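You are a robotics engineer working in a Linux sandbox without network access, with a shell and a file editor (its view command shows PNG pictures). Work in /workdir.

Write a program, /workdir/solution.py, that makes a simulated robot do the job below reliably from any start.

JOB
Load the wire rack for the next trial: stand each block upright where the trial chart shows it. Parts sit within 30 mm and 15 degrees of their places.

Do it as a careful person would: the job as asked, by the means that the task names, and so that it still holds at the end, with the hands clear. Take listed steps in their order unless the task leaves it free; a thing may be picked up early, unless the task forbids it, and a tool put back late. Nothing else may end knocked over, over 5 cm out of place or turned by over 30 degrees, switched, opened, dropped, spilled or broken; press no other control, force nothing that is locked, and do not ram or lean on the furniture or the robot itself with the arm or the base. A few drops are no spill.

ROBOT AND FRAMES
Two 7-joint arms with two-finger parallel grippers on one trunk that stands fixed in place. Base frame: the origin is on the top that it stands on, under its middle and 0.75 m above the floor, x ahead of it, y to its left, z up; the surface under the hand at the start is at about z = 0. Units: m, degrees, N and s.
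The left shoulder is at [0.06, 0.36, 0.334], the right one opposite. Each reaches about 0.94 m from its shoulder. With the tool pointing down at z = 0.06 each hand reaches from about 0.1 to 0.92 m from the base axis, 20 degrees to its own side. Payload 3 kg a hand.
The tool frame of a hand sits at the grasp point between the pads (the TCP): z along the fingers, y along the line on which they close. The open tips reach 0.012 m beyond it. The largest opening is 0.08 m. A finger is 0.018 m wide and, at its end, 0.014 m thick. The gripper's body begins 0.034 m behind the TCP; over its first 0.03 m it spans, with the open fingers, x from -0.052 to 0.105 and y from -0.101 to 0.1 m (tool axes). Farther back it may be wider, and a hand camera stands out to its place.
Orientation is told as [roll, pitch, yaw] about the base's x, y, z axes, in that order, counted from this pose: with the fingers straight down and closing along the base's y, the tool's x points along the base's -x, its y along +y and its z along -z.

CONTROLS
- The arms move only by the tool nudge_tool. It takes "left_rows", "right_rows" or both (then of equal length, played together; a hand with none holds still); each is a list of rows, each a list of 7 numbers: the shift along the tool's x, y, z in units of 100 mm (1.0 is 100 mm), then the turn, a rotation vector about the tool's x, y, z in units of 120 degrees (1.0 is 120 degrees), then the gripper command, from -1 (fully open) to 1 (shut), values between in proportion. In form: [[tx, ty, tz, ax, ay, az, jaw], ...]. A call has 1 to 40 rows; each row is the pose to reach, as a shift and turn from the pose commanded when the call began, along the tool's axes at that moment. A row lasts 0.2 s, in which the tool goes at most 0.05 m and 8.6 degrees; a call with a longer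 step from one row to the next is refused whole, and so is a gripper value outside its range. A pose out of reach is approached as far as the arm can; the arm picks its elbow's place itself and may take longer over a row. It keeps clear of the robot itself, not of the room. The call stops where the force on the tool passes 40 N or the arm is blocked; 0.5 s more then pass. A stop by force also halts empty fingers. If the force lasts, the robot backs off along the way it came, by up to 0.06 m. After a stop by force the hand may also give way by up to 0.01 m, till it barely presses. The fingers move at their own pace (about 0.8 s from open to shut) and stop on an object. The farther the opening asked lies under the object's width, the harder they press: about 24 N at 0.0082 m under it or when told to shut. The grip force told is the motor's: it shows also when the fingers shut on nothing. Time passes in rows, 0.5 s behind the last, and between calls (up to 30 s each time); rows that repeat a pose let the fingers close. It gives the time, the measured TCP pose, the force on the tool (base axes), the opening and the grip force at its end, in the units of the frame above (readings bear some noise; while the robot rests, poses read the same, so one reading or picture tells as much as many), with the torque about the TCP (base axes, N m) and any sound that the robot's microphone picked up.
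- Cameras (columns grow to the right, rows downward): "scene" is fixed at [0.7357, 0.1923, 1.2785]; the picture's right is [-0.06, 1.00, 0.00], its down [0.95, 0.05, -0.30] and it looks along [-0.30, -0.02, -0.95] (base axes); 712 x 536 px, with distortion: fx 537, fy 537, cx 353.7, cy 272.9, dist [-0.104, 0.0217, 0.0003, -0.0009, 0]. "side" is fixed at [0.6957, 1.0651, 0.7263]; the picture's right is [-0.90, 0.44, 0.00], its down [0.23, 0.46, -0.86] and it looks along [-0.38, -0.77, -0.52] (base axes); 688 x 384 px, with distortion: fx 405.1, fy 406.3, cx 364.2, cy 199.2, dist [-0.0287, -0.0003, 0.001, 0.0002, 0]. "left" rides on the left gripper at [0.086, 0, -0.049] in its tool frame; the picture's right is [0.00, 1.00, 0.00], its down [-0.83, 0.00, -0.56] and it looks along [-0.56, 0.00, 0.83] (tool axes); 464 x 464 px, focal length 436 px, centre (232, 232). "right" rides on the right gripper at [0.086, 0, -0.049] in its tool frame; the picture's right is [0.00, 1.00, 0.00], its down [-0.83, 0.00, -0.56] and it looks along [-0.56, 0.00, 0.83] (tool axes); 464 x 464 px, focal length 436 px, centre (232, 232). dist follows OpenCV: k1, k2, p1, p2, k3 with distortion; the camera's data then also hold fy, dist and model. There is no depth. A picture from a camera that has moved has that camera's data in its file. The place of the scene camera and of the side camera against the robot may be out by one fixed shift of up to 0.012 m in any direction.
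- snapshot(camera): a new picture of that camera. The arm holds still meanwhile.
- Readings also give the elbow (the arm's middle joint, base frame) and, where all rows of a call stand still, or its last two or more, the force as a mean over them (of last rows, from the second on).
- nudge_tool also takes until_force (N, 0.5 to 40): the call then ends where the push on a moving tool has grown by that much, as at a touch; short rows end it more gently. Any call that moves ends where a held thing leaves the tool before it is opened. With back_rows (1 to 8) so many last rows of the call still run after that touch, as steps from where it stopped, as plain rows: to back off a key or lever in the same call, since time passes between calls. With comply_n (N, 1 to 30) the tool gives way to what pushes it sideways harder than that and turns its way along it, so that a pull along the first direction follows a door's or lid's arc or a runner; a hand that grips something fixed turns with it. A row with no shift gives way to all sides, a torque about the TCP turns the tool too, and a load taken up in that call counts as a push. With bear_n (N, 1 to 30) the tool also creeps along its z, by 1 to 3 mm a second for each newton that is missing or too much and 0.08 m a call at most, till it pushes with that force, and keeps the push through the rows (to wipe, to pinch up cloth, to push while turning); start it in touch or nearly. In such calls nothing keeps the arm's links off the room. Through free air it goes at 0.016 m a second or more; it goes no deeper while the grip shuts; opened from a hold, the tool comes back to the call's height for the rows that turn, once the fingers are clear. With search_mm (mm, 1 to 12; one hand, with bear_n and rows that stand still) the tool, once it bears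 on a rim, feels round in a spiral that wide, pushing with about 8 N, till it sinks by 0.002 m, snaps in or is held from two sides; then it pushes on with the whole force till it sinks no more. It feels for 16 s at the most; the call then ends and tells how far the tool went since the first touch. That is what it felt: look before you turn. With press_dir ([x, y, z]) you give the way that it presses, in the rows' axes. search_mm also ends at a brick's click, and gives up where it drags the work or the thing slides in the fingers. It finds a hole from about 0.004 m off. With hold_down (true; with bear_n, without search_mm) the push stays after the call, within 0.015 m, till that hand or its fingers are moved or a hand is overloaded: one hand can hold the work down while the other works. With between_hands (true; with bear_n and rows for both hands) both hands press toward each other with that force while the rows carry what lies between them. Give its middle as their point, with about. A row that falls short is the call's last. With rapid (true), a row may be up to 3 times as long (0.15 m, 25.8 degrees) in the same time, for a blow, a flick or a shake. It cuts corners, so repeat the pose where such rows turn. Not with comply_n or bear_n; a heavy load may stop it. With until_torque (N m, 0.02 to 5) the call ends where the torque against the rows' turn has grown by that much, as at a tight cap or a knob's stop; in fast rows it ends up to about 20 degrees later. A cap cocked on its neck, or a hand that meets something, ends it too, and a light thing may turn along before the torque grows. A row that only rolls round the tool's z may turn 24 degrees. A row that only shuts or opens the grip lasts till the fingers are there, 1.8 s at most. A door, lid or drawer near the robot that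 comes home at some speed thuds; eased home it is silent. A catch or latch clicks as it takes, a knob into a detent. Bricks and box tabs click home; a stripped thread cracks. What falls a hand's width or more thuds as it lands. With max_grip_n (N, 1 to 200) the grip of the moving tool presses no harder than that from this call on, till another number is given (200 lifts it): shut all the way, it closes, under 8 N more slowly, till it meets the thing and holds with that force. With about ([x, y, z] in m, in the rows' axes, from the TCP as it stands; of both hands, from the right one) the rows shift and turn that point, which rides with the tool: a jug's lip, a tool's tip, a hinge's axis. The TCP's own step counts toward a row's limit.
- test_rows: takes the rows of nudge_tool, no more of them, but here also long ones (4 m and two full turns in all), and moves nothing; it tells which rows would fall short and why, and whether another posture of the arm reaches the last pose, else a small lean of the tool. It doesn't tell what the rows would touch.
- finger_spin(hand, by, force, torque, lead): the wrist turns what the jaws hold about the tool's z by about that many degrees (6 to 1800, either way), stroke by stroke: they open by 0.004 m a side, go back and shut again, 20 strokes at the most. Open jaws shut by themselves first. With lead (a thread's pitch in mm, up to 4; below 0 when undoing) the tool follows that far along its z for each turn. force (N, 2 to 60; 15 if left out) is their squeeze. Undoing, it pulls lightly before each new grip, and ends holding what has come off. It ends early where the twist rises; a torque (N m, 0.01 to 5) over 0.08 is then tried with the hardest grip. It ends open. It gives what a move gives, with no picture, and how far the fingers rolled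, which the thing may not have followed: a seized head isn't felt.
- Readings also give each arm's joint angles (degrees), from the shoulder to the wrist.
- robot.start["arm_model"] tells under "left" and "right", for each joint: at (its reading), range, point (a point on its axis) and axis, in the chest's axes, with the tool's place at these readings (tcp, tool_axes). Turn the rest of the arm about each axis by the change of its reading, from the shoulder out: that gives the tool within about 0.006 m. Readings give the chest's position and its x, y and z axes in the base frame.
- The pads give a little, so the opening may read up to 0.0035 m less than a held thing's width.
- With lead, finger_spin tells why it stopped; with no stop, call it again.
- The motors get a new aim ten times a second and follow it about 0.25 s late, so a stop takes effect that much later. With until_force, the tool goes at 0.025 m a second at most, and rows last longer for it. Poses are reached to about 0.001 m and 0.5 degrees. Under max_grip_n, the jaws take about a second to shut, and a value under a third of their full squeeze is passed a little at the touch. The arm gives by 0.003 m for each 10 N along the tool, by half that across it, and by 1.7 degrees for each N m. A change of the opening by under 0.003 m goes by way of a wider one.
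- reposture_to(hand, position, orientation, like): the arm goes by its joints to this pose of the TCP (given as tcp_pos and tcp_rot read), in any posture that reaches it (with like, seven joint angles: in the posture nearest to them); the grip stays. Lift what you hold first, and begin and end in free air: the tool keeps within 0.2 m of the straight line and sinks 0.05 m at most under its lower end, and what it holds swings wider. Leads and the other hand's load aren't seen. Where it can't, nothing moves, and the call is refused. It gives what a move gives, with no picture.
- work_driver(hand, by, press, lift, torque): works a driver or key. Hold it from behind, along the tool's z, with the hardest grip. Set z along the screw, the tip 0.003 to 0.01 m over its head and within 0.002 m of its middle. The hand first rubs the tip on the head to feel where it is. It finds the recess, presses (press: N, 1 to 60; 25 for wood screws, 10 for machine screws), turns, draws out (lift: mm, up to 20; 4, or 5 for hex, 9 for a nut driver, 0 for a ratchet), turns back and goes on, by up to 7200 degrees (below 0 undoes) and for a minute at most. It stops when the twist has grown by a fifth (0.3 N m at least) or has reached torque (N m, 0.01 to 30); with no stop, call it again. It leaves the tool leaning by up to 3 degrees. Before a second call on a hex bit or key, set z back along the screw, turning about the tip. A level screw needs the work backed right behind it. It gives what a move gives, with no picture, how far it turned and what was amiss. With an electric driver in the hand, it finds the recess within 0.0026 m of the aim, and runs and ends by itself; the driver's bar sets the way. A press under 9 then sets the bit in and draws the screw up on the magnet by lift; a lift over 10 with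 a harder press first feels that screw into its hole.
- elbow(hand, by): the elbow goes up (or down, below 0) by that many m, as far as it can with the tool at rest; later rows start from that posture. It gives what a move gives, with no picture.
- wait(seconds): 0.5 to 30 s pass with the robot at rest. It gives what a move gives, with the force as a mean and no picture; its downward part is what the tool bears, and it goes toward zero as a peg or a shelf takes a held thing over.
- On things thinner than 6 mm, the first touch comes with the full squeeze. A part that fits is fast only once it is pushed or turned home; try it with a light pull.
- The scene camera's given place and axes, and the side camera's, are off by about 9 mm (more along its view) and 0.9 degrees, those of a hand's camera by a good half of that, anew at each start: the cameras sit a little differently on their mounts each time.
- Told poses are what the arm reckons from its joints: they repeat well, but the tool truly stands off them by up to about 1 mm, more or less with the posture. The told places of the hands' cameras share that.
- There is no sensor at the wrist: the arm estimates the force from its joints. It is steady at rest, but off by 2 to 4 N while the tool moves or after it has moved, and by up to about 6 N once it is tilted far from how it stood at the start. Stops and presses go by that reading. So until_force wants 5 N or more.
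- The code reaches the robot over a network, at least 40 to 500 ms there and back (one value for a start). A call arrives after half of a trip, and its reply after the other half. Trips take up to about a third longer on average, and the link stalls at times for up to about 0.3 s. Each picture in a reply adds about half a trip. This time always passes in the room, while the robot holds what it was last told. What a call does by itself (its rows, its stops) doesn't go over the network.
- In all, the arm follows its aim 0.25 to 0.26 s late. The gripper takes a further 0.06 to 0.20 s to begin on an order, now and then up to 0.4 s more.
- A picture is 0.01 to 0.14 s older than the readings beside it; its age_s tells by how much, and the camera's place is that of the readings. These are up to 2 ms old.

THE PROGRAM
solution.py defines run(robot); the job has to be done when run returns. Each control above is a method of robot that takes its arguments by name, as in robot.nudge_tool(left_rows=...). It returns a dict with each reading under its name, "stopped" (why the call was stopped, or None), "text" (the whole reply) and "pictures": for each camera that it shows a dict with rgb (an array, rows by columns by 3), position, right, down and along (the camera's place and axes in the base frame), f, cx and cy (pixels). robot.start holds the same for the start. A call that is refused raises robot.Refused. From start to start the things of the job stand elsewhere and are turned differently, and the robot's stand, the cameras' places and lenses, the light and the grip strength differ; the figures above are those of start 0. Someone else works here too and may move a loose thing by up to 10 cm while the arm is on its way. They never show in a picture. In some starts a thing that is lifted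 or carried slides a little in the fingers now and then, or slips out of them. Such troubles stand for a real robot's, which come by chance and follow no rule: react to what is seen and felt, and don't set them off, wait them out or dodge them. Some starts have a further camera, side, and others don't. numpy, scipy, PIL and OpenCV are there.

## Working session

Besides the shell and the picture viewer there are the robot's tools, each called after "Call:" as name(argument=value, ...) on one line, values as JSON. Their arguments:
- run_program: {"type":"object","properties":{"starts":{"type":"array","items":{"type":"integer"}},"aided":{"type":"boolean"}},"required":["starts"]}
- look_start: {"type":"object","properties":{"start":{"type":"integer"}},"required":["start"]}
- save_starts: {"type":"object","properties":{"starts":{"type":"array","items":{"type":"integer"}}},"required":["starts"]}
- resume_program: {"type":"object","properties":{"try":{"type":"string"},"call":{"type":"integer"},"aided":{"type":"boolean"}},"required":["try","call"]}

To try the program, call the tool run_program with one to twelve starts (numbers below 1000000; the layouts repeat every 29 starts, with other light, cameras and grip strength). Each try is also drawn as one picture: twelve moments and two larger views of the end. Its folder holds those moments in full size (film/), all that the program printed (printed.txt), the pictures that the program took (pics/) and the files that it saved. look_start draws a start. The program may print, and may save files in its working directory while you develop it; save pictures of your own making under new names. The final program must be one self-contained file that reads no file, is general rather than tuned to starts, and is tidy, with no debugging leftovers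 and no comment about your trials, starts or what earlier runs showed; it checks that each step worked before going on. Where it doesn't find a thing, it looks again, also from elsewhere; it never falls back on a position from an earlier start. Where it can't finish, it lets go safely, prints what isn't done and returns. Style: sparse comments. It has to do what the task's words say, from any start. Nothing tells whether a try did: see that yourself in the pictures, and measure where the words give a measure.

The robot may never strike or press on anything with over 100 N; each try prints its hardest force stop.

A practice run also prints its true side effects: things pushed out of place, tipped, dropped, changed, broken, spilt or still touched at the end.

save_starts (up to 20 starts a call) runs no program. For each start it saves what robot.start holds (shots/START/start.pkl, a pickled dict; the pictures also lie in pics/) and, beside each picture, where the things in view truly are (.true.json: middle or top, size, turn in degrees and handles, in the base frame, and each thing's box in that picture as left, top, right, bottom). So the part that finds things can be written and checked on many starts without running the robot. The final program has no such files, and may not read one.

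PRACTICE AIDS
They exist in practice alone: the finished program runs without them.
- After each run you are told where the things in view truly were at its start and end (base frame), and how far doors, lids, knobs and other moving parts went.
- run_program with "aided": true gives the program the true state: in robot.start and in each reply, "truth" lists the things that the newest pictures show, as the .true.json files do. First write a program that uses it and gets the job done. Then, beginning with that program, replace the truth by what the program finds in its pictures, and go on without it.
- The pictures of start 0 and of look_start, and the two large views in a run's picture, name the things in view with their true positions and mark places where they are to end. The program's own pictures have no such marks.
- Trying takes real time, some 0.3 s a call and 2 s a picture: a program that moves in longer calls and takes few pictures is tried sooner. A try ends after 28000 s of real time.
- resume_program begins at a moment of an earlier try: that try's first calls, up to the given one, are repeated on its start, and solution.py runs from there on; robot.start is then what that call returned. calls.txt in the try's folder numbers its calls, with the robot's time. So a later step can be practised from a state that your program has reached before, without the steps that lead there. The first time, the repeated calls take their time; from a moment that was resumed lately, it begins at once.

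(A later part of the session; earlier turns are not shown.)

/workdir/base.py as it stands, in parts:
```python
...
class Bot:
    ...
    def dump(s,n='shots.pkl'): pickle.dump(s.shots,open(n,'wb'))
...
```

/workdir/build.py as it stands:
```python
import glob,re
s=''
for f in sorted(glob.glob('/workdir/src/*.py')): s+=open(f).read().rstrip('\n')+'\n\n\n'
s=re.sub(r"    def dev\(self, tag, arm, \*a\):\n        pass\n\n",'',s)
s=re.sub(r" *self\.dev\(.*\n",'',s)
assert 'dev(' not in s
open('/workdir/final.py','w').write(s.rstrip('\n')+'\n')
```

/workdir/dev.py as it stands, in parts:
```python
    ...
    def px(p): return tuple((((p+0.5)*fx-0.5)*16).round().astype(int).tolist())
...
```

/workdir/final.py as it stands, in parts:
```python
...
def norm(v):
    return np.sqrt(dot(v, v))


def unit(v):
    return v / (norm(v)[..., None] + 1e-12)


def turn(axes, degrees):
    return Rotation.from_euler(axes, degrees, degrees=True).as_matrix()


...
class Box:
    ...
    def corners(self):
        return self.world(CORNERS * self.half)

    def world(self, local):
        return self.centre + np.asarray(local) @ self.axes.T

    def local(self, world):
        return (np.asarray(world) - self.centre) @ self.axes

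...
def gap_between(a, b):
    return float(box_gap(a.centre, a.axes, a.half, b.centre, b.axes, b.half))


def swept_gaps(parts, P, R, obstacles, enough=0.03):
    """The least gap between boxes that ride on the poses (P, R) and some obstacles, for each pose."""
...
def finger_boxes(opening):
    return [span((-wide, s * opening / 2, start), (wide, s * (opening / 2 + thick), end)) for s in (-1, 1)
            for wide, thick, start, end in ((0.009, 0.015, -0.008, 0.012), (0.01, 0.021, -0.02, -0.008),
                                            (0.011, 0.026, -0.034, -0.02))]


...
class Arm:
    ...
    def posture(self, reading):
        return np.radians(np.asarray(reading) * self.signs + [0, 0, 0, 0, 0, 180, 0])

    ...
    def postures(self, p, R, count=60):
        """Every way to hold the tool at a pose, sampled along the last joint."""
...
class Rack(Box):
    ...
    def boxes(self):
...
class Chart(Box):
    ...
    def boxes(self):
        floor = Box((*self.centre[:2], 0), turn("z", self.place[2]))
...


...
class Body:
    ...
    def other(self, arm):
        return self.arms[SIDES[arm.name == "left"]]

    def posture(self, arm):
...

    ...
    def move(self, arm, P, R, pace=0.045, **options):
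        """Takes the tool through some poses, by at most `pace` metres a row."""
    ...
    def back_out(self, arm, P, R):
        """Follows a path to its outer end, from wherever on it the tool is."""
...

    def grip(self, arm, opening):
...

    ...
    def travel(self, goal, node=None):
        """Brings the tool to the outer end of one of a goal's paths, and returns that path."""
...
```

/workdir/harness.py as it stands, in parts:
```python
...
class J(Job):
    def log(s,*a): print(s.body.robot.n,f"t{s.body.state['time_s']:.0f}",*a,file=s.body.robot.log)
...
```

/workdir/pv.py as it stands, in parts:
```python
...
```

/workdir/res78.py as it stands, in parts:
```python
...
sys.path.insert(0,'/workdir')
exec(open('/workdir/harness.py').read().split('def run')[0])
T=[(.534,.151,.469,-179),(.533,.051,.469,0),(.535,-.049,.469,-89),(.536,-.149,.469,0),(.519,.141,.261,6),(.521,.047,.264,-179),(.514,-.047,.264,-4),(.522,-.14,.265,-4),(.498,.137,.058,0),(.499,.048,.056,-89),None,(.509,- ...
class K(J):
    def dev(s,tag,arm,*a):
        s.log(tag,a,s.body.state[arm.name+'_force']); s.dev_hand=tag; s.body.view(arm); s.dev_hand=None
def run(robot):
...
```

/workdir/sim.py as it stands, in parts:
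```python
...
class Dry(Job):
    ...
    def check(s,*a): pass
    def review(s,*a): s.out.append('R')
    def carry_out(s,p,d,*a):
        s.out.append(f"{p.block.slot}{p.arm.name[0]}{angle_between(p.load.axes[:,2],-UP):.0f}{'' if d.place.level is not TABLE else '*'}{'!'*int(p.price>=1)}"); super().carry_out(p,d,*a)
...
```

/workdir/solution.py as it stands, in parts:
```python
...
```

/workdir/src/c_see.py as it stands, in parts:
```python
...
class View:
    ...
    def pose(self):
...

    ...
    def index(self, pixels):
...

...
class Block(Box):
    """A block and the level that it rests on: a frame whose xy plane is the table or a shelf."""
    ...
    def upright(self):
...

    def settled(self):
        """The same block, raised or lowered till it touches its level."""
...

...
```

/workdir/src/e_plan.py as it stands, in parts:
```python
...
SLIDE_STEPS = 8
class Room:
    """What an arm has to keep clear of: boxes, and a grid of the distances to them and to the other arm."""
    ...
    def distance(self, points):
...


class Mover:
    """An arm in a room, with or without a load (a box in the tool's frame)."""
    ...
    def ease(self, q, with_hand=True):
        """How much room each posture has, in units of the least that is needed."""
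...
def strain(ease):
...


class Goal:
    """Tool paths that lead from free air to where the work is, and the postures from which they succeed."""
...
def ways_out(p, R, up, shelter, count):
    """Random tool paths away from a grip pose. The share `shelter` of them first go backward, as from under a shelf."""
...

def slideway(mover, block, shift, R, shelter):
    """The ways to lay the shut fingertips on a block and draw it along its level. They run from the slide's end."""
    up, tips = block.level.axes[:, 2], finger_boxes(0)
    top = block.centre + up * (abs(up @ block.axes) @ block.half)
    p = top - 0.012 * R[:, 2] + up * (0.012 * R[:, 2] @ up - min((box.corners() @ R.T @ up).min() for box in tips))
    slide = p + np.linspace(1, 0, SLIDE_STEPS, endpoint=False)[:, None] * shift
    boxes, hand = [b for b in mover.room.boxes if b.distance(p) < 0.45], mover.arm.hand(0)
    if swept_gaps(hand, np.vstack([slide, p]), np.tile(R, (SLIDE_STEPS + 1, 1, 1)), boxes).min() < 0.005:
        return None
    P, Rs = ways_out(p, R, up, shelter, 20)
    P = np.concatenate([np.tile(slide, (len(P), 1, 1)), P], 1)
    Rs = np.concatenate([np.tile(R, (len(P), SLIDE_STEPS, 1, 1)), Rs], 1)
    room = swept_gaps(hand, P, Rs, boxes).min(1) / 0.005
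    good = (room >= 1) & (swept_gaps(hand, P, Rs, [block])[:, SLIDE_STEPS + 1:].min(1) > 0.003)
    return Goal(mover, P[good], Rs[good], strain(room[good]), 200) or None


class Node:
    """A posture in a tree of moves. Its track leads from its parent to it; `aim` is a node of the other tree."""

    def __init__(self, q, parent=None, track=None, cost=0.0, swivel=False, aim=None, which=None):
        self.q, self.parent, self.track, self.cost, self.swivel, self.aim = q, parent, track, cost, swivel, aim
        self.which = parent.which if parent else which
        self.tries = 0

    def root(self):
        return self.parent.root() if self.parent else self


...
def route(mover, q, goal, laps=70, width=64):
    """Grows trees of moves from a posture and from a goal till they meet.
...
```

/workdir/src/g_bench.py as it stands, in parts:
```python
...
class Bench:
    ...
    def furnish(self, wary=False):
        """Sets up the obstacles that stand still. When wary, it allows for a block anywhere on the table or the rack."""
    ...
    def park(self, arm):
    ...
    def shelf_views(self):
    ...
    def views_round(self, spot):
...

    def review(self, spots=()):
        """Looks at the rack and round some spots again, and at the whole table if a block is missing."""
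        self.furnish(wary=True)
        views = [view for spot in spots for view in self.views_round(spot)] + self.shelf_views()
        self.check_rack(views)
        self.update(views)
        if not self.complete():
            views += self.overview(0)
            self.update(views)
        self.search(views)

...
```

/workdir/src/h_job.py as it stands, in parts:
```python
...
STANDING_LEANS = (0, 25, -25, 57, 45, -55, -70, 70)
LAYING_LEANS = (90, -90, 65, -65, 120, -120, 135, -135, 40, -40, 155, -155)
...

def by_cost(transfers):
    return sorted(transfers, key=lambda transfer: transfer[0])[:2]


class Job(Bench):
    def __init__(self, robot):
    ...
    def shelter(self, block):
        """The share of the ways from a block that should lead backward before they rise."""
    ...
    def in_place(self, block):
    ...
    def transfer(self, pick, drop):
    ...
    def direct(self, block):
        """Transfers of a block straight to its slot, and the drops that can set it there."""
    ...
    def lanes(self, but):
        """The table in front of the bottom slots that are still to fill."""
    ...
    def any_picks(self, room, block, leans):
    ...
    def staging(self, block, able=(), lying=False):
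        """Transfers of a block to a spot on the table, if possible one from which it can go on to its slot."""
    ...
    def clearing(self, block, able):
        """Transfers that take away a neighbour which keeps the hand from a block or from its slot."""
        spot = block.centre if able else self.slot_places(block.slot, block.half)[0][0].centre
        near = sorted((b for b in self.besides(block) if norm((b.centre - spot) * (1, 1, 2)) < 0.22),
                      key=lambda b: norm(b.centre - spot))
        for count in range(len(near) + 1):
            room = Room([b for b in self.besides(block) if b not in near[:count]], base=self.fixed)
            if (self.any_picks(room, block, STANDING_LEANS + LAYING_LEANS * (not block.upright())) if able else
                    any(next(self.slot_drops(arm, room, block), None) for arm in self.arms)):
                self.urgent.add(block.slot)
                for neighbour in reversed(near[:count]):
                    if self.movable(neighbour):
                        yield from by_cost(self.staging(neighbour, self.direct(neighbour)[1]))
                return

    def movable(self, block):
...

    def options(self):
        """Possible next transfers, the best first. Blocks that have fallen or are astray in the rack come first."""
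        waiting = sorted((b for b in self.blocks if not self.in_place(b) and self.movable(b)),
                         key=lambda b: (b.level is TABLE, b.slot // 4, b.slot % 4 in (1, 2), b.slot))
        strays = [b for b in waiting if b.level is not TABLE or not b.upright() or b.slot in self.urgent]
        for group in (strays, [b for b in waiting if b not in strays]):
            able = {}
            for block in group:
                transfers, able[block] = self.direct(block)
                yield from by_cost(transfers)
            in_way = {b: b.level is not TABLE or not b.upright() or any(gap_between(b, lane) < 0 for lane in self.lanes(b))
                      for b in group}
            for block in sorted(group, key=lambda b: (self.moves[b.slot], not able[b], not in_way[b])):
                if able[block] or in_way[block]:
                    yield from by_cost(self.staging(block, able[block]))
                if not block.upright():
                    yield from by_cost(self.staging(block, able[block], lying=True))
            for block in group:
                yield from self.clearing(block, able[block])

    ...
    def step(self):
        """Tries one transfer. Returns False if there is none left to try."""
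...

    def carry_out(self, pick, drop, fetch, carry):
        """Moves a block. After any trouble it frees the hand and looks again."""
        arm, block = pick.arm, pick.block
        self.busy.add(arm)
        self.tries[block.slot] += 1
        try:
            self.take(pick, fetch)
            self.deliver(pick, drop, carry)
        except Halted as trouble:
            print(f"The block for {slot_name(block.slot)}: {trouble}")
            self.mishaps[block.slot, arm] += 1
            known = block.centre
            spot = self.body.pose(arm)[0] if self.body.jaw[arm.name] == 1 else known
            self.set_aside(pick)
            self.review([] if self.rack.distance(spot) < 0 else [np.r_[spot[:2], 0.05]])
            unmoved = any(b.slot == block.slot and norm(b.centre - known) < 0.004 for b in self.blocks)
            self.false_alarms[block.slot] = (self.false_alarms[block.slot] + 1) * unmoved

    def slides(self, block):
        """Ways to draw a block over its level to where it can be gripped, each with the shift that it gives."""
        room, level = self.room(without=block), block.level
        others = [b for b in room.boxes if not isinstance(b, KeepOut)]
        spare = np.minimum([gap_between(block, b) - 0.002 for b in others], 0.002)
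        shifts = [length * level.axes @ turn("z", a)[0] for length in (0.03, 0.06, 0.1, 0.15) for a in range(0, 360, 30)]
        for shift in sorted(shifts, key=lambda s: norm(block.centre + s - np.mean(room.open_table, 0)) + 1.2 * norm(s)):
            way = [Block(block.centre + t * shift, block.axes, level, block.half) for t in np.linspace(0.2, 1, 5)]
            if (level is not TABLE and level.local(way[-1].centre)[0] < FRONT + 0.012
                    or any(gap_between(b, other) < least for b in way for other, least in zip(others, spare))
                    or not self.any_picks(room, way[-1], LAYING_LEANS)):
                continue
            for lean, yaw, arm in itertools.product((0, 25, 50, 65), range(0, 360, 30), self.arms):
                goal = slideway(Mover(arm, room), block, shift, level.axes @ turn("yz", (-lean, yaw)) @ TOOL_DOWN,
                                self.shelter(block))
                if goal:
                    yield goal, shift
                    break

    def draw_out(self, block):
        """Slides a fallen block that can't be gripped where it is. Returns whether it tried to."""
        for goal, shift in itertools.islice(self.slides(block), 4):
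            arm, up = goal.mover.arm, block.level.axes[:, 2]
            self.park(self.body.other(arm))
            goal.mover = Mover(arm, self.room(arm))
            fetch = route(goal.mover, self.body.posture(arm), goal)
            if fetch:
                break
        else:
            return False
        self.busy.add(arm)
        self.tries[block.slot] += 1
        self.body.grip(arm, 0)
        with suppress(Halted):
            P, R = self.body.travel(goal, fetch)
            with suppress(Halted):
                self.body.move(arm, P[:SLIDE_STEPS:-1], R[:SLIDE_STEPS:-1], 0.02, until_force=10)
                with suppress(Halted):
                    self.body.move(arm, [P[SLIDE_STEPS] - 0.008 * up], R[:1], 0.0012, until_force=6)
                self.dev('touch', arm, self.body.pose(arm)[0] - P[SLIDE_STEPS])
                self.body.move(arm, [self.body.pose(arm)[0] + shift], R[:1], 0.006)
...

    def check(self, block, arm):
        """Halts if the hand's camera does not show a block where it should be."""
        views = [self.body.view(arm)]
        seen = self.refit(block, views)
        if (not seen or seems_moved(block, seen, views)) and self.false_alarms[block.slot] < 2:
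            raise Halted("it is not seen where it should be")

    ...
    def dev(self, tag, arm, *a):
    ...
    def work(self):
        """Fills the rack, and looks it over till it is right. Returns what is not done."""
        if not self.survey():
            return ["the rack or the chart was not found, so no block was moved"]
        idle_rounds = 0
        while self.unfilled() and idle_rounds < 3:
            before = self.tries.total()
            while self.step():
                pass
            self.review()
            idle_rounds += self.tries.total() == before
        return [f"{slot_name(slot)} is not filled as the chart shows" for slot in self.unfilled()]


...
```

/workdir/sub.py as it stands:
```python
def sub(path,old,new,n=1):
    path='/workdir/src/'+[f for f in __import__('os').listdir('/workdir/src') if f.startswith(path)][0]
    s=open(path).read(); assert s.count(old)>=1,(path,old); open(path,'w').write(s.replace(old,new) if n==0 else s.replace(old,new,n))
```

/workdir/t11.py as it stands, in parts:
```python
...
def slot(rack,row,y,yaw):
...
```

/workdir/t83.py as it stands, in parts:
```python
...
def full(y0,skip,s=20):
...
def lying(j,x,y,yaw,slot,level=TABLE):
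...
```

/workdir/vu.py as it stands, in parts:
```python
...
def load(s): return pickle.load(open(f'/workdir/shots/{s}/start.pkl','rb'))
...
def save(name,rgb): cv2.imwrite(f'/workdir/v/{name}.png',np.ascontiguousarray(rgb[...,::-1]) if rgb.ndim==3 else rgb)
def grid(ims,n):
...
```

Call:
resume_program(try="016_start78", call=765)

```text
start 78: the program ran to its end; ended at 1714 s after 12 calls; force stops 0; side effects: none; picture: runs/017_start78/film.png
truly, at the start (base frame, m): block middle [0.315, -0.179, 0.052], turned -177.0 degrees; block middle [0.369, 0.043, 0.052], turned 32.0 degrees; block middle [0.18, -0.243, 0.052], turned 11.0 degrees; block middle [0.455, 0.401, 0.052], turned 19.0 degrees; block middle [0.193, -0.472, 0.05], turned 142.0 degrees; block middle [0.093, 0.201, 0.054], turned -17.0 degrees; block middle [0.311, 0.228, 0.053], turned 107.0 degrees; block middle [0.519, 0.15, 0.265], turned 8.0 degrees; block middle [0.349, -0.284, 0.052], turned 78.0 degrees; block middle [0.297, 0.329, 0.05], turned 173.0 degrees; block middle [0.273, 0.005, 0.051], turned 123.0 degrees; block middle [0.334, -0.098, 0.052], turned 108.0 degrees; wire basket rack middle [0.523, 0.001, 0.24], turned 1.0 degrees; table monitor screen middle [0.762, 0.057, 0.329], turned to 0.1 degrees (shut -12.0, open 4.0); depth camera head middle [0.359, 0.756, 0.536], turned to 0.3 degrees (shut -27.0, open 10.0)
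truly, at the end (base frame, m): block middle [0.534, 0.151, 0.469], turned -179.0 degrees; block middle [0.533, 0.051, 0.469], turned 0.0 degrees; block middle [0.535, -0.049, 0.469], turned -89.0 degrees; block middle [0.536, -0.149, 0.469], turned 0.0 degrees; block middle [0.519, 0.141, 0.261], turned 6.0 degrees; block middle [0.521, 0.047, 0.264], turned -179.0 degrees; block middle [0.514, -0.047, 0.264], turned -4.0 degrees; block middle [0.522, -0.14, 0.265], turned -4.0 degrees; block middle [0.498, 0.137, 0.058], turned 0.0 degrees; block middle [0.499, 0.048, 0.056], turned -89.0 degrees; block middle [0.013, -0.21, 0.027], turned 81.0 degrees; block middle [0.509, -0.141, 0.058], turned 175.0 degrees
truly, parts that move: table monitor screen turns from -12 (shut) to 4 (open) degrees: 0.1 at the start, 0.1 to 0.1 on the way, 0.1 at the end; depth camera head turns from -27 (shut) to 10 (open) degrees: 0.3 at the start, 0.3 to 0.3 on the way, 0.3 at the end; back monitor screen turns from -12 (shut) to 4 (open) degrees: 0 at the start, 0 to 0 on the way, 0 at the end; table monitor power key slides from 0 (shut) to 2 (open) mm: -0 at the start, -0 to -0 on the way, -0 at the end
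6 t1702 touch (array([ 0.0001, -0.0004, -0.0002]),) [0.2, -1.0, 0.8]
8 t1706 slid (array([ 0.0003, -0.0001,  0.0001]),) [1.5, -2.1, 0.6]
```

```bash
cd /workdir; python - <<'E'
from sub import sub
sub('h_',"self.body.move(arm, [self.body.pose(arm)[0] + shift], R[:1], 0.006)","self.body.move(arm, [self.body.pose(arm)[0] + shift], R[:1], 0.004, bear_n=8, press_dir=(-up @ R[0]).tolist())")
E
cat runs/017_start78/log.txt; sed -i "s/s.body.state\[arm.name+'_force'\])/s.body.state[arm.name+'_force'],s.body.state['text'][:200])/" res78.py; cp res78.py solution.py
```

```text
6 t1702 touch (array([ 0.0001, -0.0004, -0.0002]),) [0.2, -1.0, 0.8]
8 t1706 slid (array([ 0.0003, -0.0001,  0.0001]),) [1.5, -2.1, 0.6]
```

Call:
resume_program(try="016_start78", call=765)

```text
start 78: the program ran to its end; ended at 1716 s after 12 calls; force stops 0; side effects: none; picture: runs/018_start78/film.png
truly, at the start (base frame, m): block middle [0.315, -0.179, 0.052], turned -177.0 degrees; block middle [0.369, 0.043, 0.052], turned 32.0 degrees; block middle [0.18, -0.243, 0.052], turned 11.0 degrees; block middle [0.455, 0.401, 0.052], turned 19.0 degrees; block middle [0.193, -0.472, 0.05], turned 142.0 degrees; block middle [0.093, 0.201, 0.054], turned -17.0 degrees; block middle [0.311, 0.228, 0.053], turned 107.0 degrees; block middle [0.519, 0.15, 0.265], turned 8.0 degrees; block middle [0.349, -0.284, 0.052], turned 78.0 degrees; block middle [0.297, 0.329, 0.05], turned 173.0 degrees; block middle [0.273, 0.005, 0.051], turned 123.0 degrees; block middle [0.334, -0.098, 0.052], turned 108.0 degrees; wire basket rack middle [0.523, 0.001, 0.24], turned 1.0 degrees; table monitor screen middle [0.762, 0.057, 0.329], turned to 0.1 degrees (shut -12.0, open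 4.0); depth camera head middle [0.359, 0.756, 0.536], turned to 0.3 degrees (shut -27.0, open 10.0)
truly, at the end (base frame, m): block middle [0.534, 0.151, 0.469], turned -179.0 degrees; block middle [0.533, 0.051, 0.469], turned 0.0 degrees; block middle [0.535, -0.049, 0.469], turned -89.0 degrees; block middle [0.536, -0.149, 0.469], turned 0.0 degrees; block middle [0.519, 0.141, 0.261], turned 6.0 degrees; block middle [0.521, 0.047, 0.264], turned -179.0 degrees; block middle [0.514, -0.047, 0.264], turned -4.0 degrees; block middle [0.522, -0.14, 0.265], turned -4.0 degrees; block middle [0.498, 0.137, 0.058], turned 0.0 degrees; block middle [0.499, 0.048, 0.056], turned -89.0 degrees; block middle [0.097, -0.162, 0.027], turned 81.0 degrees; block middle [0.509, -0.141, 0.058], turned 175.0 degrees
truly, parts that move: table monitor screen turns from -12 (shut) to 4 (open) degrees: 0.1 at the start, 0.1 to 0.1 on the way, 0.1 at the end; depth camera head turns from -27 (shut) to 10 (open) degrees: 0.3 at the start, 0.3 to 0.3 on the way, 0.3 at the end; back monitor screen turns from -12 (shut) to 4 (open) degrees: 0 at the start, 0 to 0 on the way, 0 at the end
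6 t1702 touch (array([-0.0006,  0.0002,  0.0001]),) [1.0, -1.3, 0.7] time_s: 1701.5
left_tcp_pos: [0.0104, -0.2067, 0.0688]
left_tcp_rot: [0.1, -25.2, -90.0]
left_force: [1.0, -1.3, 0.7]
left_ft_torque: [0.16, 0.26, 0.01]
left_finger_gap: 0.0
left_finger_force: 18.8
le
8 t1708 slid (array([-0.0015, -0.0007, -0.0001]),) [-2.3, -3.0, 8.2] time_s: 1707.5
left_tcp_pos: [0.0961, -0.1576, 0.0686]
left_tcp_rot: [-0.1, -24.9, -90.0]
left_force: [-2.3, -3.0, 8.2]
left_ft_torque: [0.03, 0.0, -0.06]
left_finger_gap: 0.0
left_finger_force: 19.0
```

```bash
cd /workdir; export OMP_NUM_THREADS=1; python - <<'E'
from sub import sub
import re
p='/workdir/src/h_job.py'; s=open(p).read()
a=s.index('    def slides(self, block):'); b=s.index('    def check(self, block, arm):')
s=s[:a]+s[b:]
a=s.index('    def options(self):'); b=s.index('    def carry_out(self')
s=s[:a]+'''    def slides(self, block):
        """Ways to draw a block over its level to where it can be gripped, each with the shift that it gives."""
        room, level = self.room(without=block), block.level
        leans = STANDING_LEANS if block.upright() else LAYING_LEANS
        solid = {b: min(gap_between(block, b) - 0.002, 0.002) for b in room.boxes if not isinstance(b, KeepOut)}
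        shifts = [length * level.axes @ turn("z", a)[0] for length in (0.03, 0.06, 0.1, 0.15) for a in range(0, 360, 30)]
        for shift in sorted(shifts, key=lambda s: norm(block.centre + s - np.mean(room.open_table, 0)) + 1.2 * norm(s)):
            way = [Block(block.centre + t * shift, block.axes, level, block.half) for t in np.linspace(0.2, 1, 5)]
            if ((level is TABLE or level.local(way[-1].centre)[0] > FRONT + 0.012)
                    and all(gap_between(b, other) > least for b in way for other, least in solid.items())
                    and self.any_picks(room, way[-1], leans)):
                goals = (slideway(Mover(arm, room), block, shift, level.axes @ turn("yz", (-lean, yaw)) @ TOOL_DOWN,
                                  self.shelter(block))
                         for lean in (0, 25, 50, 65) for yaw in range(0, 360, 30) for arm in self.arms)
                yield from ((goal, shift) for goal in itertools.islice(filter(None, goals), 2))

    def attempts(self):
        """Tries the possible next moves, the best first, and tells of each whether it was begun.

        Blocks that have fallen or are astray in the rack come first."""
        waiting = sorted((b for b in self.blocks if not self.in_place(b) and self.movable(b)),
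                         key=lambda b: (b.level is TABLE, b.slot // 4, b.slot % 4 in (1, 2), b.slot))
        strays = [b for b in waiting if b.level is not TABLE or not b.upright() or b.slot in self.urgent]
        for group in (strays, [b for b in waiting if b not in strays]):
            able = {}
            for block in group:
                transfers, able[block] = self.direct(block)
                yield self.try_transfers(transfers)
            in_way = {b: b.level is not TABLE or not b.upright() or any(gap_between(b, lane) < 0 for lane in self.lanes(b))
                      for b in group}
            for block in sorted(group, key=lambda b: (self.moves[b.slot], not able[b], not in_way[b])):
                if able[block] or in_way[block]:
                    yield self.try_transfers(self.staging(block, able[block]))
                if not block.upright():
                    yield self.try_transfers(self.staging(block, able[block], lying=True))
                    yield self.try_sliding(block)
            for block in group:
                yield from map(self.try_transfers, self.clearing(block, able[block]))
        yield from (self.try_sliding(b) for b in waiting if b.level is TABLE and b.upright())

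    # -------- moving a block

    def way_to(self, goal):
        """Parks the other arm and plans an empty hand's way into a goal."""
        arm = goal.mover.arm
        self.park(self.body.other(arm))
        goal.mover = Mover(arm, self.room(arm))
        return route(goal.mover, self.body.posture(arm), goal)

    def try_transfers(self, transfers):
        for _, pick, drop in sorted(transfers, key=lambda transfer: transfer[0])[:2]:
            fetch = self.way_to(pick.goal)
            drop.goal.mover = Mover(pick.arm, self.room(pick.arm, pick.block), pick.load)
            carry = fetch and route(drop.goal.mover, fetch.root().q, drop.goal)
            if carry:
                self.carry_out(pick, drop, fetch, carry)
                return True
        return False

    def try_sliding(self, block):
        up = block.level.axes[:, 2]
        for goal, shift in itertools.islice(self.slides(block), 6 * (abs(up @ block.axes).max() > 0.95)):
            fetch = self.way_to(goal)
            if fetch:
                self.busy.add(goal.mover.arm)
                self.tries[block.slot] += 1
                with suppress(Halted):
                    self.slide(goal, fetch, shift, up)
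                    block.centre = block.centre + shift
                self.review([block.centre] * (block.level is TABLE))
                return True
        return False

    def slide(self, goal, fetch, shift, up):
        """Presses lightly on a block with the fingertips and draws it along."""
        body, arm = self.body, goal.mover.arm
        P, R = body.travel(goal, fetch)
        body.grip(arm, 0)
        try:
            body.move(arm, P[:SLIDE_STEPS:-1], R[:SLIDE_STEPS:-1], 0.02, until_force=10)
            with suppress(Halted):
                body.move(arm, [P[SLIDE_STEPS] - 0.008 * up], R[:1], 0.0012, until_force=6)
            with suppress(Halted):
                body.move(arm, [body.pose(arm)[0] + shift], R[:1], 0.004, bear_n=8, press_dir=(-up @ R[0]).tolist())
        finally:
            body.back_out(arm, P + np.outer(np.arange(len(P)) <= SLIDE_STEPS, 0.014 * up), R)
            body.grip(arm, OPEN)

'''+s[b:]
s=s.replace('''def by_cost(transfers):
    return sorted(transfers, key=lambda transfer: transfer[0])[:2]


''','')
s=s.replace("yield from by_cost(self.staging(neighbour, self.direct(neighbour)[1]))","yield self.staging(neighbour, self.direct(neighbour)[1])")
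s=s.replace("while self.step():","while any(self.attempts()):")
s=s.replace('"""Transfers that take away a neighbour which','"""For each neighbour which').replace("keeps the hand from a block or from its slot.","keeps the hand from a block or from its slot, transfers that take it away.")
open(p,'w').write(s)
E
sed -i 's/self.slides(block), 6 \* (abs(up @ block.axes).max() > 0.95))/self.slides(block), 6 if abs(up @ block.axes).max() > 0.95 else 0)/' src/h_job.py
python - <<'E'
s=open('/workdir/sim.py').read()
s=s.replace("    def carry_out(s,p,d,*a):","    def slide(s,g,f,sh,up): s.out.append(f'S{g.mover.arm.name[0]}{sh[:2].round(2)}'); super().slide(g,f,sh,up)\n    def carry_out(s,p,d,*a):")
open('/workdir/sim.py','w').write(s)
s=open('/workdir/harness.py').read()
s=s.replace("    def review(s,*a):","    def slide(s,g,f,sh,up): s.log('== slide',g.mover.arm.name,g.P[0,SLIDE_STEPS].round(3),sh.round(3)); super().slide(g,f,sh,up)\n    def review(s,*a):")
open('/workdir/harness.py','w').write(s)
E
cat > t88.py <<'E'
from t83 import *
import dev; dev.refine=lambda *a,**k:None
rng=np.random.default_rng(int(sys.argv[1])); out=[]; t0=time.time()
y0=float(sys.argv[2]); j=full(y0,[]); keep=list(j.blocks)
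while time.time()-t0<float(sys.argv[3]):
    j.blocks=keep[:10]+keep[11:]
    x,y,yaw=rng.uniform((-0.05,y0-0.75,0),(0.68,y0+0.62,360)); b=lying(j,x,y,yaw,10); room=j.room(without=b)
    if min(gap_between(b,o) for o in room.boxes[:-1] if not isinstance(o,KeepOut))<0: continue
    t=time.time(); r=0 if j.any_picks(room,b,LAYING_LEANS) else 1 if next(j.slides(b),None) else 2
    out.append((x,y,yaw,r,time.time()-t))
pickle.dump((y0,out),open(f'/tmp/map_{sys.argv[1]}.pkl','wb')); o=np.array(out); print(len(o),[((o[:,3]==k).sum(),o[o[:,3]==k,4].mean().round(1)) for k in range(3)])
E
(python t88.py 1 0.0 420 & python t88.py 2 0.3 420; wait)
cat > t89.py <<'E'
from dev import *
ims=[]
for k in sys.argv[1:]:
    y0,o=pickle.load(open(f'/tmp/map_{k}.pkl','rb')); im=np.full((440,760,3),255,np.uint8); px=lambda x,y:(int((y0+0.7-y)*500),int((0.75-x)*500))
    cv2.rectangle(im,px(0.46,y0-0.25),px(0.59,y0+0.25),(0,0,0),1)
    for y in (-.36,0,.36): cv2.circle(im,px(0.06*(y!=0),y),50 if y else 25,(0,0,0),1)
    for x,y,yaw,r,t in o:
        d=0.02*np.array([np.cos(np.radians(yaw)),np.sin(np.radians(yaw))]); cv2.line(im,px(x-d[0],y-d[1]),px(x+d[0],y+d[1]),[(0,170,0),(0,0,255),(255,0,0)][r],2,cv2.LINE_AA)
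    ims.append(im)
save('a',grid(ims,2))
E
python t89.py 1 2
```

```text
94 [(np.int64(76), np.float64(1.1)), (np.int64(7), np.float64(6.3)), (np.int64(11), np.float64(26.2))]
192 [(np.int64(179), np.float64(1.1)), (np.int64(5), np.float64(3.4)), (np.int64(8), np.float64(27.4))]
```

View /workdir/v/a.png

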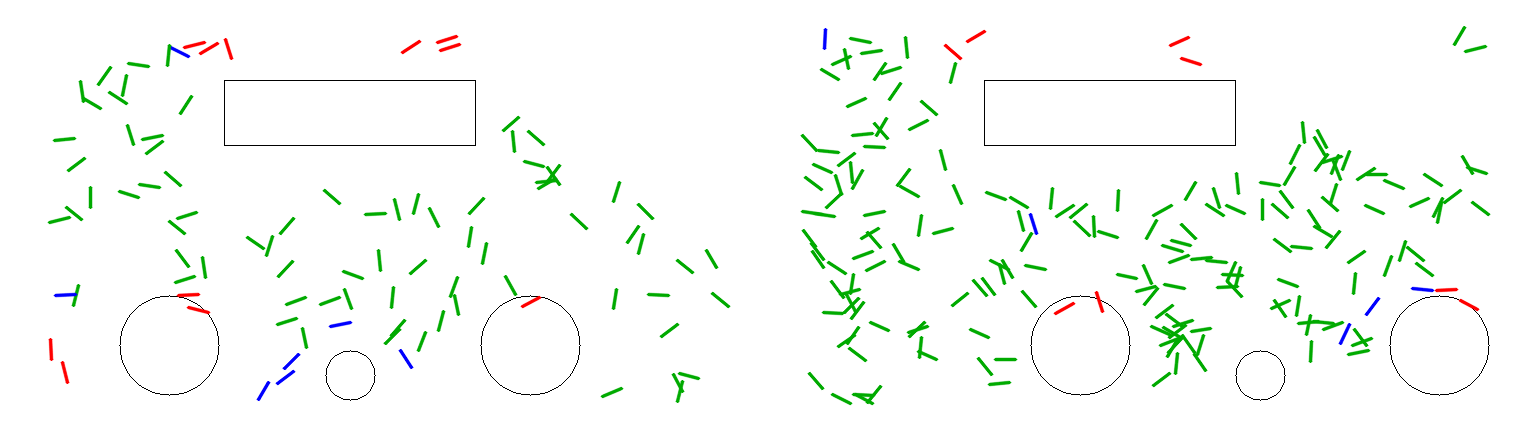

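```bash
cd /workdir; export OMP_NUM_THREADS=1; python - <<'E'
p='/workdir/src/e_plan.py'; s=open(p).read()
a=s.index('def slideway('); b=s.index('class Node:')
s=s[:a]+'''def touches(mover, block):
    """Points on a block's upper face, each with a tool pose that lays the shut fingertips there."""
    up = block.level.axes[:, 2]
    k = abs(up @ block.axes).argmax()
    spots = np.vstack([np.zeros(3), CORNERS * (block.half - 0.009), CORNERS * (block.half - 0.027)])
    spots[:, k] = block.half[k] * np.sign(up @ block.axes[:, k])
    spots = block.world(sorted(np.unique(spots.round(4), axis=0), key=norm))
    for lean, yaw in itertools.product((0, 25, 50, 65), range(0, 360, 30)):
        R = block.level.axes @ turn("yz", (-lean, yaw)) @ TOOL_DOWN
        tips = np.vstack([box.corners() for box in finger_boxes(0)]) @ R.T
        P = spots - tips[tips @ up < (tips @ up).min() + 1e-4].mean(0)
        free = swept_gaps(mover.arm.hand(0), P, np.tile(R, (len(P), 1, 1)), mover.room.boxes) > 0.005
        for spot, p in list(zip(spots[free], P[free]))[:3]:
            if (mover.ease(mover.arm.postures(p, R), False) > 1.05).any():
                yield spot, p, R


def slideway(mover, block, p, R, shift, shelter):
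    """The ways to touch a block at a tool pose and draw it along its level. They run from the slide's end outward."""
    slide = p + np.linspace(1, 0, SLIDE_STEPS, endpoint=False)[:, None] * shift
    boxes, hand = [b for b in mover.room.boxes if b.distance(p) < 0.45], mover.arm.hand(0)
    if swept_gaps(hand, slide, np.tile(R, (SLIDE_STEPS, 1, 1)), boxes).min() < 0.005:
        return None
    P, Rs = ways_out(p, R, block.level.axes[:, 2], shelter, 20)
    room = swept_gaps(hand, P, Rs, boxes).min(1) / 0.005
    good = (room >= 1) & (swept_gaps(hand, P[:, 1:], Rs[:, 1:], [block]).min(1) > 0.003)
    P = np.concatenate([np.tile(slide, (len(P), 1, 1)), P], 1)
    Rs = np.concatenate([np.tile(R, (len(P), SLIDE_STEPS, 1, 1)), Rs], 1)
    return Goal(mover, P[good], Rs[good], strain(room[good]), 200) or None


'''+s[b:]
open(p,'w').write(s)
p='/workdir/src/h_job.py'; s=open(p).read()
a=s.index('    def slides(self'); b=s.index('    def attempts(')
s=s[:a]+'''    def slides(self, block):
        """Ways to draw a block over its level to where it can be gripped, each with the shift that it gives."""
        room, level = self.room(without=block), block.level
        if abs(level.axes[:, 2] @ block.axes).max() < 0.95:
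            return
        holds = sorted(((mover, *touch) for mover in (Mover(arm, room) for arm in self.arms) for touch in touches(mover, block)),
                       key=lambda hold: round(norm(hold[1] - block.centre), 3))
        solid = {b: min(gap_between(block, b) - 0.002, 0.002) for b in room.boxes if not isinstance(b, KeepOut)}
        shifts = [length * level.axes @ turn("z", a)[0] for length in (0.03, 0.06, 0.1, 0.15) for a in range(0, 360, 30)]
        for shift in sorted(shifts, key=lambda s: norm(block.centre + s - np.mean(room.open_table, 0)) + 1.2 * norm(s)):
            way = [Block(block.centre + t * shift, block.axes, level, block.half) for t in np.linspace(0.2, 1, 5)]
            steady = [hold for hold in holds if block.distance(hold[1] + 0.02 * unit(shift)) < 0.006]
            if (steady and (level is TABLE or level.local(way[-1].centre)[0] > FRONT + 0.012)
                    and all(gap_between(b, other) > least for b in way for other, least in solid.items())
                    and self.any_picks(room, way[-1], STANDING_LEANS if block.upright() else LAYING_LEANS)):
                goals = (slideway(mover, block, p, R, shift, self.shelter(block)) for mover, _, p, R in steady)
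                yield from ((goal, shift) for goal in itertools.islice(filter(None, goals), 2))

'''+s[b:]
s=s.replace('''        up = block.level.axes[:, 2]
        for goal, shift in itertools.islice(self.slides(block), 6 if abs(up @ block.axes).max() > 0.95 else 0):''','''        for goal, shift in itertools.islice(self.slides(block), 6):''').replace("self.slide(goal, fetch, shift, up)","self.slide(goal, fetch, shift, block.level.axes[:, 2])")
open(p,'w').write(s)
E
cat > t90.py <<'E'
from t83 import *
for k in sys.argv[1:]:
    y0,o=pickle.load(open(f'/tmp/map_{k}.pkl','rb')); j=full(y0,[10]); keep=list(j.blocks); R=[]
    for x,y,yaw,r,t in o:
        if r:
            j.blocks=list(keep); b=lying(j,x,y,yaw,10); t=time.time(); g=next(j.slides(b),None); R.append(f"({x:.2f},{y:.2f}) {r}>{1 if g else 2} {time.time()-t:.0f}s")
    print('; '.join(R))
E
cat > t91.py <<'E'
from t83 import *
rng=np.random.default_rng(int(sys.argv[1])); t0=time.time(); y0=float(sys.argv[2]); j=full(y0,[]); keep=list(j.blocks); R=[]
while time.time()-t0<float(sys.argv[3]):
    slot=rng.integers(12); j.blocks=[b for b in keep if b.slot!=slot and rng.random()<0.6]
    x,y,yaw=rng.uniform((-0.06,-0.07,0),(0.04,0.07,360)); y+=0.1*(1.5-slot%4); b=lying(j,x,y,yaw,slot,j.rack.shelves[slot//4]); room=j.room(without=b)
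    if min(gap_between(b,o) for o in room.boxes[:-1])<-0.0005: continue
    t=time.time(); r=0 if j.any_picks(room,b,LAYING_LEANS) else 1 if next(j.slides(b),None) else 2
    R.append((slot//4,r,f"{slot}({x*1000:.0f},{(yaw+90)%180-90:.0f})"))
for lv in range(3):
    for r in range(3): print(lv,r,' '.join(x[2] for x in R if x[:2]==(lv,r)))
E
(python t90.py 1 2 & python t91.py 1 0.1 300; wait)
```

```text
(0.65,0.24) 2>2 0s; (-0.00,0.13) 1>1 2s; (-0.03,0.17) 1>1 4s; (0.13,0.30) 2>1 8s; (0.03,0.12) 1>1 2s; (0.66,0.31) 2>1 3s; (0.65,-0.20) 2>2 0s; (0.16,0.32) 2>1 10s; (0.00,0.57) 2>2 23s; (0.65,0.34) 1>1 3s; (0.65,0.28) 2>1 1s; (0.03,-0.11) 1>1 5s; (0.66,-0.12) 2>2 0s; (0.05,0.60) 2>2 14s; (0.15,-0.36) 2>1 4s; (0.67,-0.19) 2>2 0s; (0.16,0.57) 1>1 12s; (0.10,0.02) 1>1 1s
(0.67,0.16) 2>2 0s; (0.67,0.87) 1>1 1s; (0.17,-0.37) 2>1 5s; (0.30,0.45) 1>1 6s; (0.65,0.61) 2>1 7s; (0.14,-0.23) 1>1 2s; (0.14,-0.42) 2>1 9s; (0.08,-0.17) 1>1 1s; (0.13,0.39) 2>2 0s; (0.17,-0.33) 1>1 0s; (0.68,0.57) 2>2 1s; (0.63,0.14) 2>2 0s; (0.15,0.32) 2>1 2s
0 0 1(-32,-67) 2(-6,44) 2(-50,50) 3(-13,51) 1(-29,89) 1(-47,-5) 3(-14,-16) 3(-37,-81) 2(-44,-29) 0(-59,36) 1(-15,-11) 1(-52,-21) 2(-24,58) 2(-55,13) 2(-18,86) 2(-18,87)
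0 1 3(25,-86) 3(-21,-57) 3(-34,-76) 0(-8,15) 0(-33,-45)
0 2 3(-8,86) 0(26,81)
1 0 4(-39,2) 5(-38,-13) 7(-36,10) 7(-37,-34) 6(-30,38) 5(-51,28) 6(-52,11) 6(-31,4) 6(-35,10)
1 1 7(-43,13) 6(-12,-46) 7(-49,45) 7(-2,-29) 7(-41,28) 7(-41,58)
1 2 4(-4,-75) 7(-10,-64) 7(-27,-74) 5(25,87) 6(22,83) 6(-17,84) 4(-42,-83)
2 0 10(-45,-38) 8(-49,32) 10(-40,-59) 9(-52,28)
2 1 9(-24,-43) 10(-4,-27) 11(-42,15) 8(-38,-43) 11(-10,12) 8(-37,26)
2 2 11(-52,-50) 11(-32,78) 9(-12,-51) 11(-29,69) 11(-6,41) 11(-56,26) 10(-31,-40) 11(-28,79) 11(-27,-63) 11(4,76)
```

```bash
cd /workdir; export OMP_NUM_THREADS=1; python - <<'E'
from sub import sub
sub('h_','''            steady = [hold for hold in holds if block.distance(hold[1] + 0.02 * unit(shift)) < 0.006]
            if (steady and (level is TABLE or level.local(way[-1].centre)[0] > FRONT + 0.012)
''','''            if level is self.rack.shelves[2] and self.rack.distance(way[-1].centre) > 0.04:
                way.append(Block(way[-1].centre, block.axes, TABLE, block.half).settled())
            steady = [hold for hold in holds if block.distance(hold[1] + 0.02 * unit(shift)) < 0.006]
            if (steady and (way[-1].level is TABLE or level.local(way[-1].centre)[0] > FRONT + 0.012)
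''')
sub('h_',"for b in way for other, least","for b in way[:5] for other, least")
sub('h_',"self.review([block.centre] * (block.level is TABLE))","self.review(block.centre)")
sub('h_',"self.review([] if self.rack.distance(spot) < 0 else [np.r_[spot[:2], 0.05]])","self.review(spot)")
sub('g_','''    def review(self, spots=()):
        """Looks at the rack and round some spots again, and at the whole table if a block is missing."""
        self.furnish(wary=True)
        views = [view for spot in spots for view in self.views_round(spot)] + self.shelf_views()
''','''    def review(self, spot=None):
        """Looks again at the rack and the table under a spot, and at the whole table if a block is missing."""
        self.furnish(wary=True)
        views = [] if spot is None or self.rack.distance(spot) < 0 else self.views_round(np.r_[spot[:2], 0.05])
        views += self.shelf_views()
''')
E
cat > t92.py <<'E'
from t83 import *
import dev; dev.refine=lambda *a,**k:None
C={'a':[(0.0,10,-1,0.011,-0.212,-9),(0.0,5,-1,0.412,-0.065,2),(0.1,11,2,-0.028,-0.15,79),(0.3,3,-1,0.15,0.32,60)],
   'b':[(0.2,9,2,-0.012,0.05,-51),(0.0,2,-1,0.16,0.33,90),(0.4,6,1,-0.012,-0.05,-46),(0.1,3,0,0.02,-0.14,-86)]}
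for y0,slot,lv,x,y,yaw in C[sys.argv[1]]:
    j=full(y0,[slot]); lying(j,x,y,yaw,slot,TABLE if lv<0 else j.rack.shelves[lv]); j.survey=lambda:True; t=time.time()
    print(y0,slot,lv,j.work(),' '.join(j.out),round(time.time()-t),flush=True)
E
(timeout 560 python t92.py a & timeout 560 python t92.py b; wait) 2>&1 | cut -c1-250
```

```text
0.0 10 -1 [] Sl[0.09 0.05] R 10l53 R 15
0.2 9 2 [] Sr[-0.1 -0. ] R 9l120* 9r57 R 18
0.0 5 -1 [] 5l120* 5l57 R 10
0.1 11 2 [] Sr[-0.15 -0.  ] R 11r90* 11r57 R 41
0.0 2 -1 ['place 3 of the top shelf is not filled as the chart shows'] R R R 56
0.3 3 -1 [] Sl[ 0.  -0.1] R 3r120* 3r57 R 19
0.4 6 1 [] 5l57* 6l155*! 6l57 5l57 R 28
0.1 3 0 ['place 4 of the top shelf is not filled as the chart shows'] R R R 59
```

```bash
cd /workdir; export OMP_NUM_THREADS=1; cat > t93.py <<'E'
from t83 import *
import dev; dev.refine=lambda *a,**k:None
for y0,slot,lv,x,y,yaw in [(0.0,2,-1,0.16,0.33,90),(0.1,3,0,0.02,-0.14,-86)]:
    j=full(y0,[slot]); b=lying(j,x,y,yaw,slot,TABLE if lv<0 else j.rack.shelves[lv]); room=j.room(without=b)
    print('gap',min(gap_between(b,o) for o in room.boxes[:-1] if not isinstance(o,KeepOut)))
    H=[(a.name,(s-b.centre).round(3),R[:,2].round(1)) for a in j.arms for s,p,R in touches(Mover(a,room),b)]; print(len(H),H[:6])
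    for g,sh in itertools.islice(j.slides(b),6): print(g.mover.arm.name,sh.round(2),len(g.q),j.way_to(g) is not None)
    if lv==0:
        for d in (0,0.03,0.06):
            c=Block(b.centre-d*b.level.axes[:,0],b.axes,b.level); print(d,len(j.any_picks(room,c,LAYING_LEANS)),len(j.any_picks(Room([],base=j.fixed),c,LAYING_LEANS)))
E
python t93.py | cut -c1-500
```

```text
gap 0.053000000000000005
7 [('left', array([ 0.018, -0.042,  0.027]), array([-0.4,  0.7, -0.6])), ('left', array([ 0.018, -0.042,  0.027]), array([-0.7,  0.4, -0.6])), ('left', array([ 0.018, -0.042,  0.027]), array([-0.8,  0. , -0.6])), ('right', array([ 0.018, -0.042,  0.027]), array([-0.4,  0.2, -0.9])), ('right', array([ 0.018, -0.042,  0.027]), array([-0.4,  0.7, -0.6])), ('right', array([ 0.018, -0.042,  0.027]), array([-0.7,  0.4, -0.6]))]
gap 1.8651209517198304e-17
63 [('left', array([-0.013, -0.043,  0.028]), array([-0.1, -0. , -1. ])), ('left', array([-0.013, -0.043,  0.028]), array([-0.1, -0. , -1. ])), ('left', array([0.002, 0.   , 0.027]), array([-0.1, -0. , -1. ])), ('left', array([ 0.004, -0.024,  0.027]), array([-0.1, -0. , -1. ])), ('left', array([-0.013, -0.043,  0.028]), array([-0.1, -0. , -1. ])), ('left', array([0.002, 0.   , 0.027]), array([-0.1, -0. , -1. ]))]
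0 0 0
0.03 0 6
0.06 2 6
```

```bash
cd /workdir; export OMP_NUM_THREADS=1; python - <<'E'
p='/workdir/src/h_job.py'; s=open(p).read()
a=s.index('    def slides(self'); b=s.index('    def attempts(')
s=s[:a]+'''    def slides(self, block):
        """Ways to draw a block over its level to where it can be gripped, each with the shift that it gives."""
        room, level, up = self.room(without=block), block.level, block.level.axes[:, 2]
        movers = [Mover(arm, room) for arm in self.arms if abs(up @ block.axes).max() > 0.95]
        holds = [(mover, *touch) for mover in movers for touch in touches(mover, block)]
        solid = {b: min(gap_between(block, b) - 0.002, 0.002) for b in room.boxes if not isinstance(b, KeepOut)}
        shifts = [length * level.axes @ turn("z", a)[0] for length in (0.03, 0.06, 0.1, 0.15) for a in range(0, 360, 30)]
        for shift in sorted(shifts, key=lambda s: norm(block.centre + s - np.mean(room.open_table, 0)) + 1.2 * norm(s)):
            way = [Box(block.centre + t * shift + 0.003 * up, block.axes, block.half) for t in np.linspace(0.2, 1, 5)]
            off_rack = level is self.rack.shelves[2] and self.rack.distance(way[-1].centre) > 0.04
            end = Block(way[-1].centre, block.axes, TABLE if off_rack else level, block.half).settled()
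            if (holds and (end.level is TABLE or level.local(end.centre)[0] > FRONT + 0.012)
                    and all(gap_between(b, other) > least for b in way for other, least in solid.items())
                    and self.any_picks(room, end, STANDING_LEANS if block.upright() else LAYING_LEANS)):
                holds.sort(key=lambda hold: round(norm(hold[1] - block.centre + 0.015 * unit(shift)), 3))
                goals = (slideway(mover, block, p, R, shift, self.shelter(block)) for mover, _, p, R in holds)
                yield from ((goal, shift) for goal in itertools.islice(filter(None, goals), 2))

'''+s[b:]
open(p,'w').write(s)
E
(timeout 560 python t92.py a & timeout 560 python t92.py b; wait) 2>&1 | cut -c1-250; cp harness.py solution.py
```

```text
0.0 10 -1 [] Sl[0.09 0.05] R 10l25* 10r57 R 24
0.0 5 -1 [] 5r135* 5r57 R 8
0.1 11 2 [] Sl[-0.09  0.05] R 11l90*! 11r57 R 17
0.3 3 -1 [] Sl[ 0.  -0.1] R 3r120* 3l57 R 40
The block for place 2 of the bottom shelf: no way found
0.2 9 2 [] Sr[-0.1 -0. ] R 9l120* R Sl[-0.03 -0.  ] R Sl[-0.03 -0.  ] R Sl[-0.03 -0.  ] R Sl[ 0.   -0.03] R 9r90*! 9r57 R 99
0.0 2 -1 [] Sl[ 0.03 -0.05] R 2r120* 2r57 R 12
0.4 6 1 [] 5l57* Sl[-0.03  0.01] R 6l155* 6r57 5l57 R 39
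0.1 3 0 [] Sl[-0.06 -0.  ] R 3l90*! 3r57 R 15
```

```bash
cd /workdir; python build.py; cp final.py solution.py; awk 'length>125' final.py; python -c "import ast;ast.parse(open('final.py').read())"; grep -n "by_cost\|self.step\|options()" final.py; cp -r src src_bak4
```

```text
            goal.effort += 1.5 * np.maximum(abs(goal.q[:, 2]) - np.pi / 2, 0)  # an upper arm rolled right over is slow to undo
        poses = [((x, arm.side * 0.52, 0.66), turn("z", arm.side * a) @ TOOL_DOWN) for x in (0.26, 0.32) for a in (-30, 0, 30)]
            for block in self.likely(views, propose(Outliner(views, 2), TABLE, TABLE_SPOTS, *resting_poses(TABLE, 0), 20), 0.6):
        """Looks for missing blocks, standing, lying or leaning, in pictures of the whole table, and gives them their slots."""
        return sorted((v for v in views if v.sees(inner, others).mean() > 0.3), key=lambda v: norm(v.origin - block.centre))[:count]
285:            track.append(self.step(self.step(track[-1], P[:, t], R[:, t]), P[:, t], R[:, t]))
1847:        for _, spot, onward in itertools.islice(self.stepping_stones(room, block, able, lying), 20 * bool(picks)):
```

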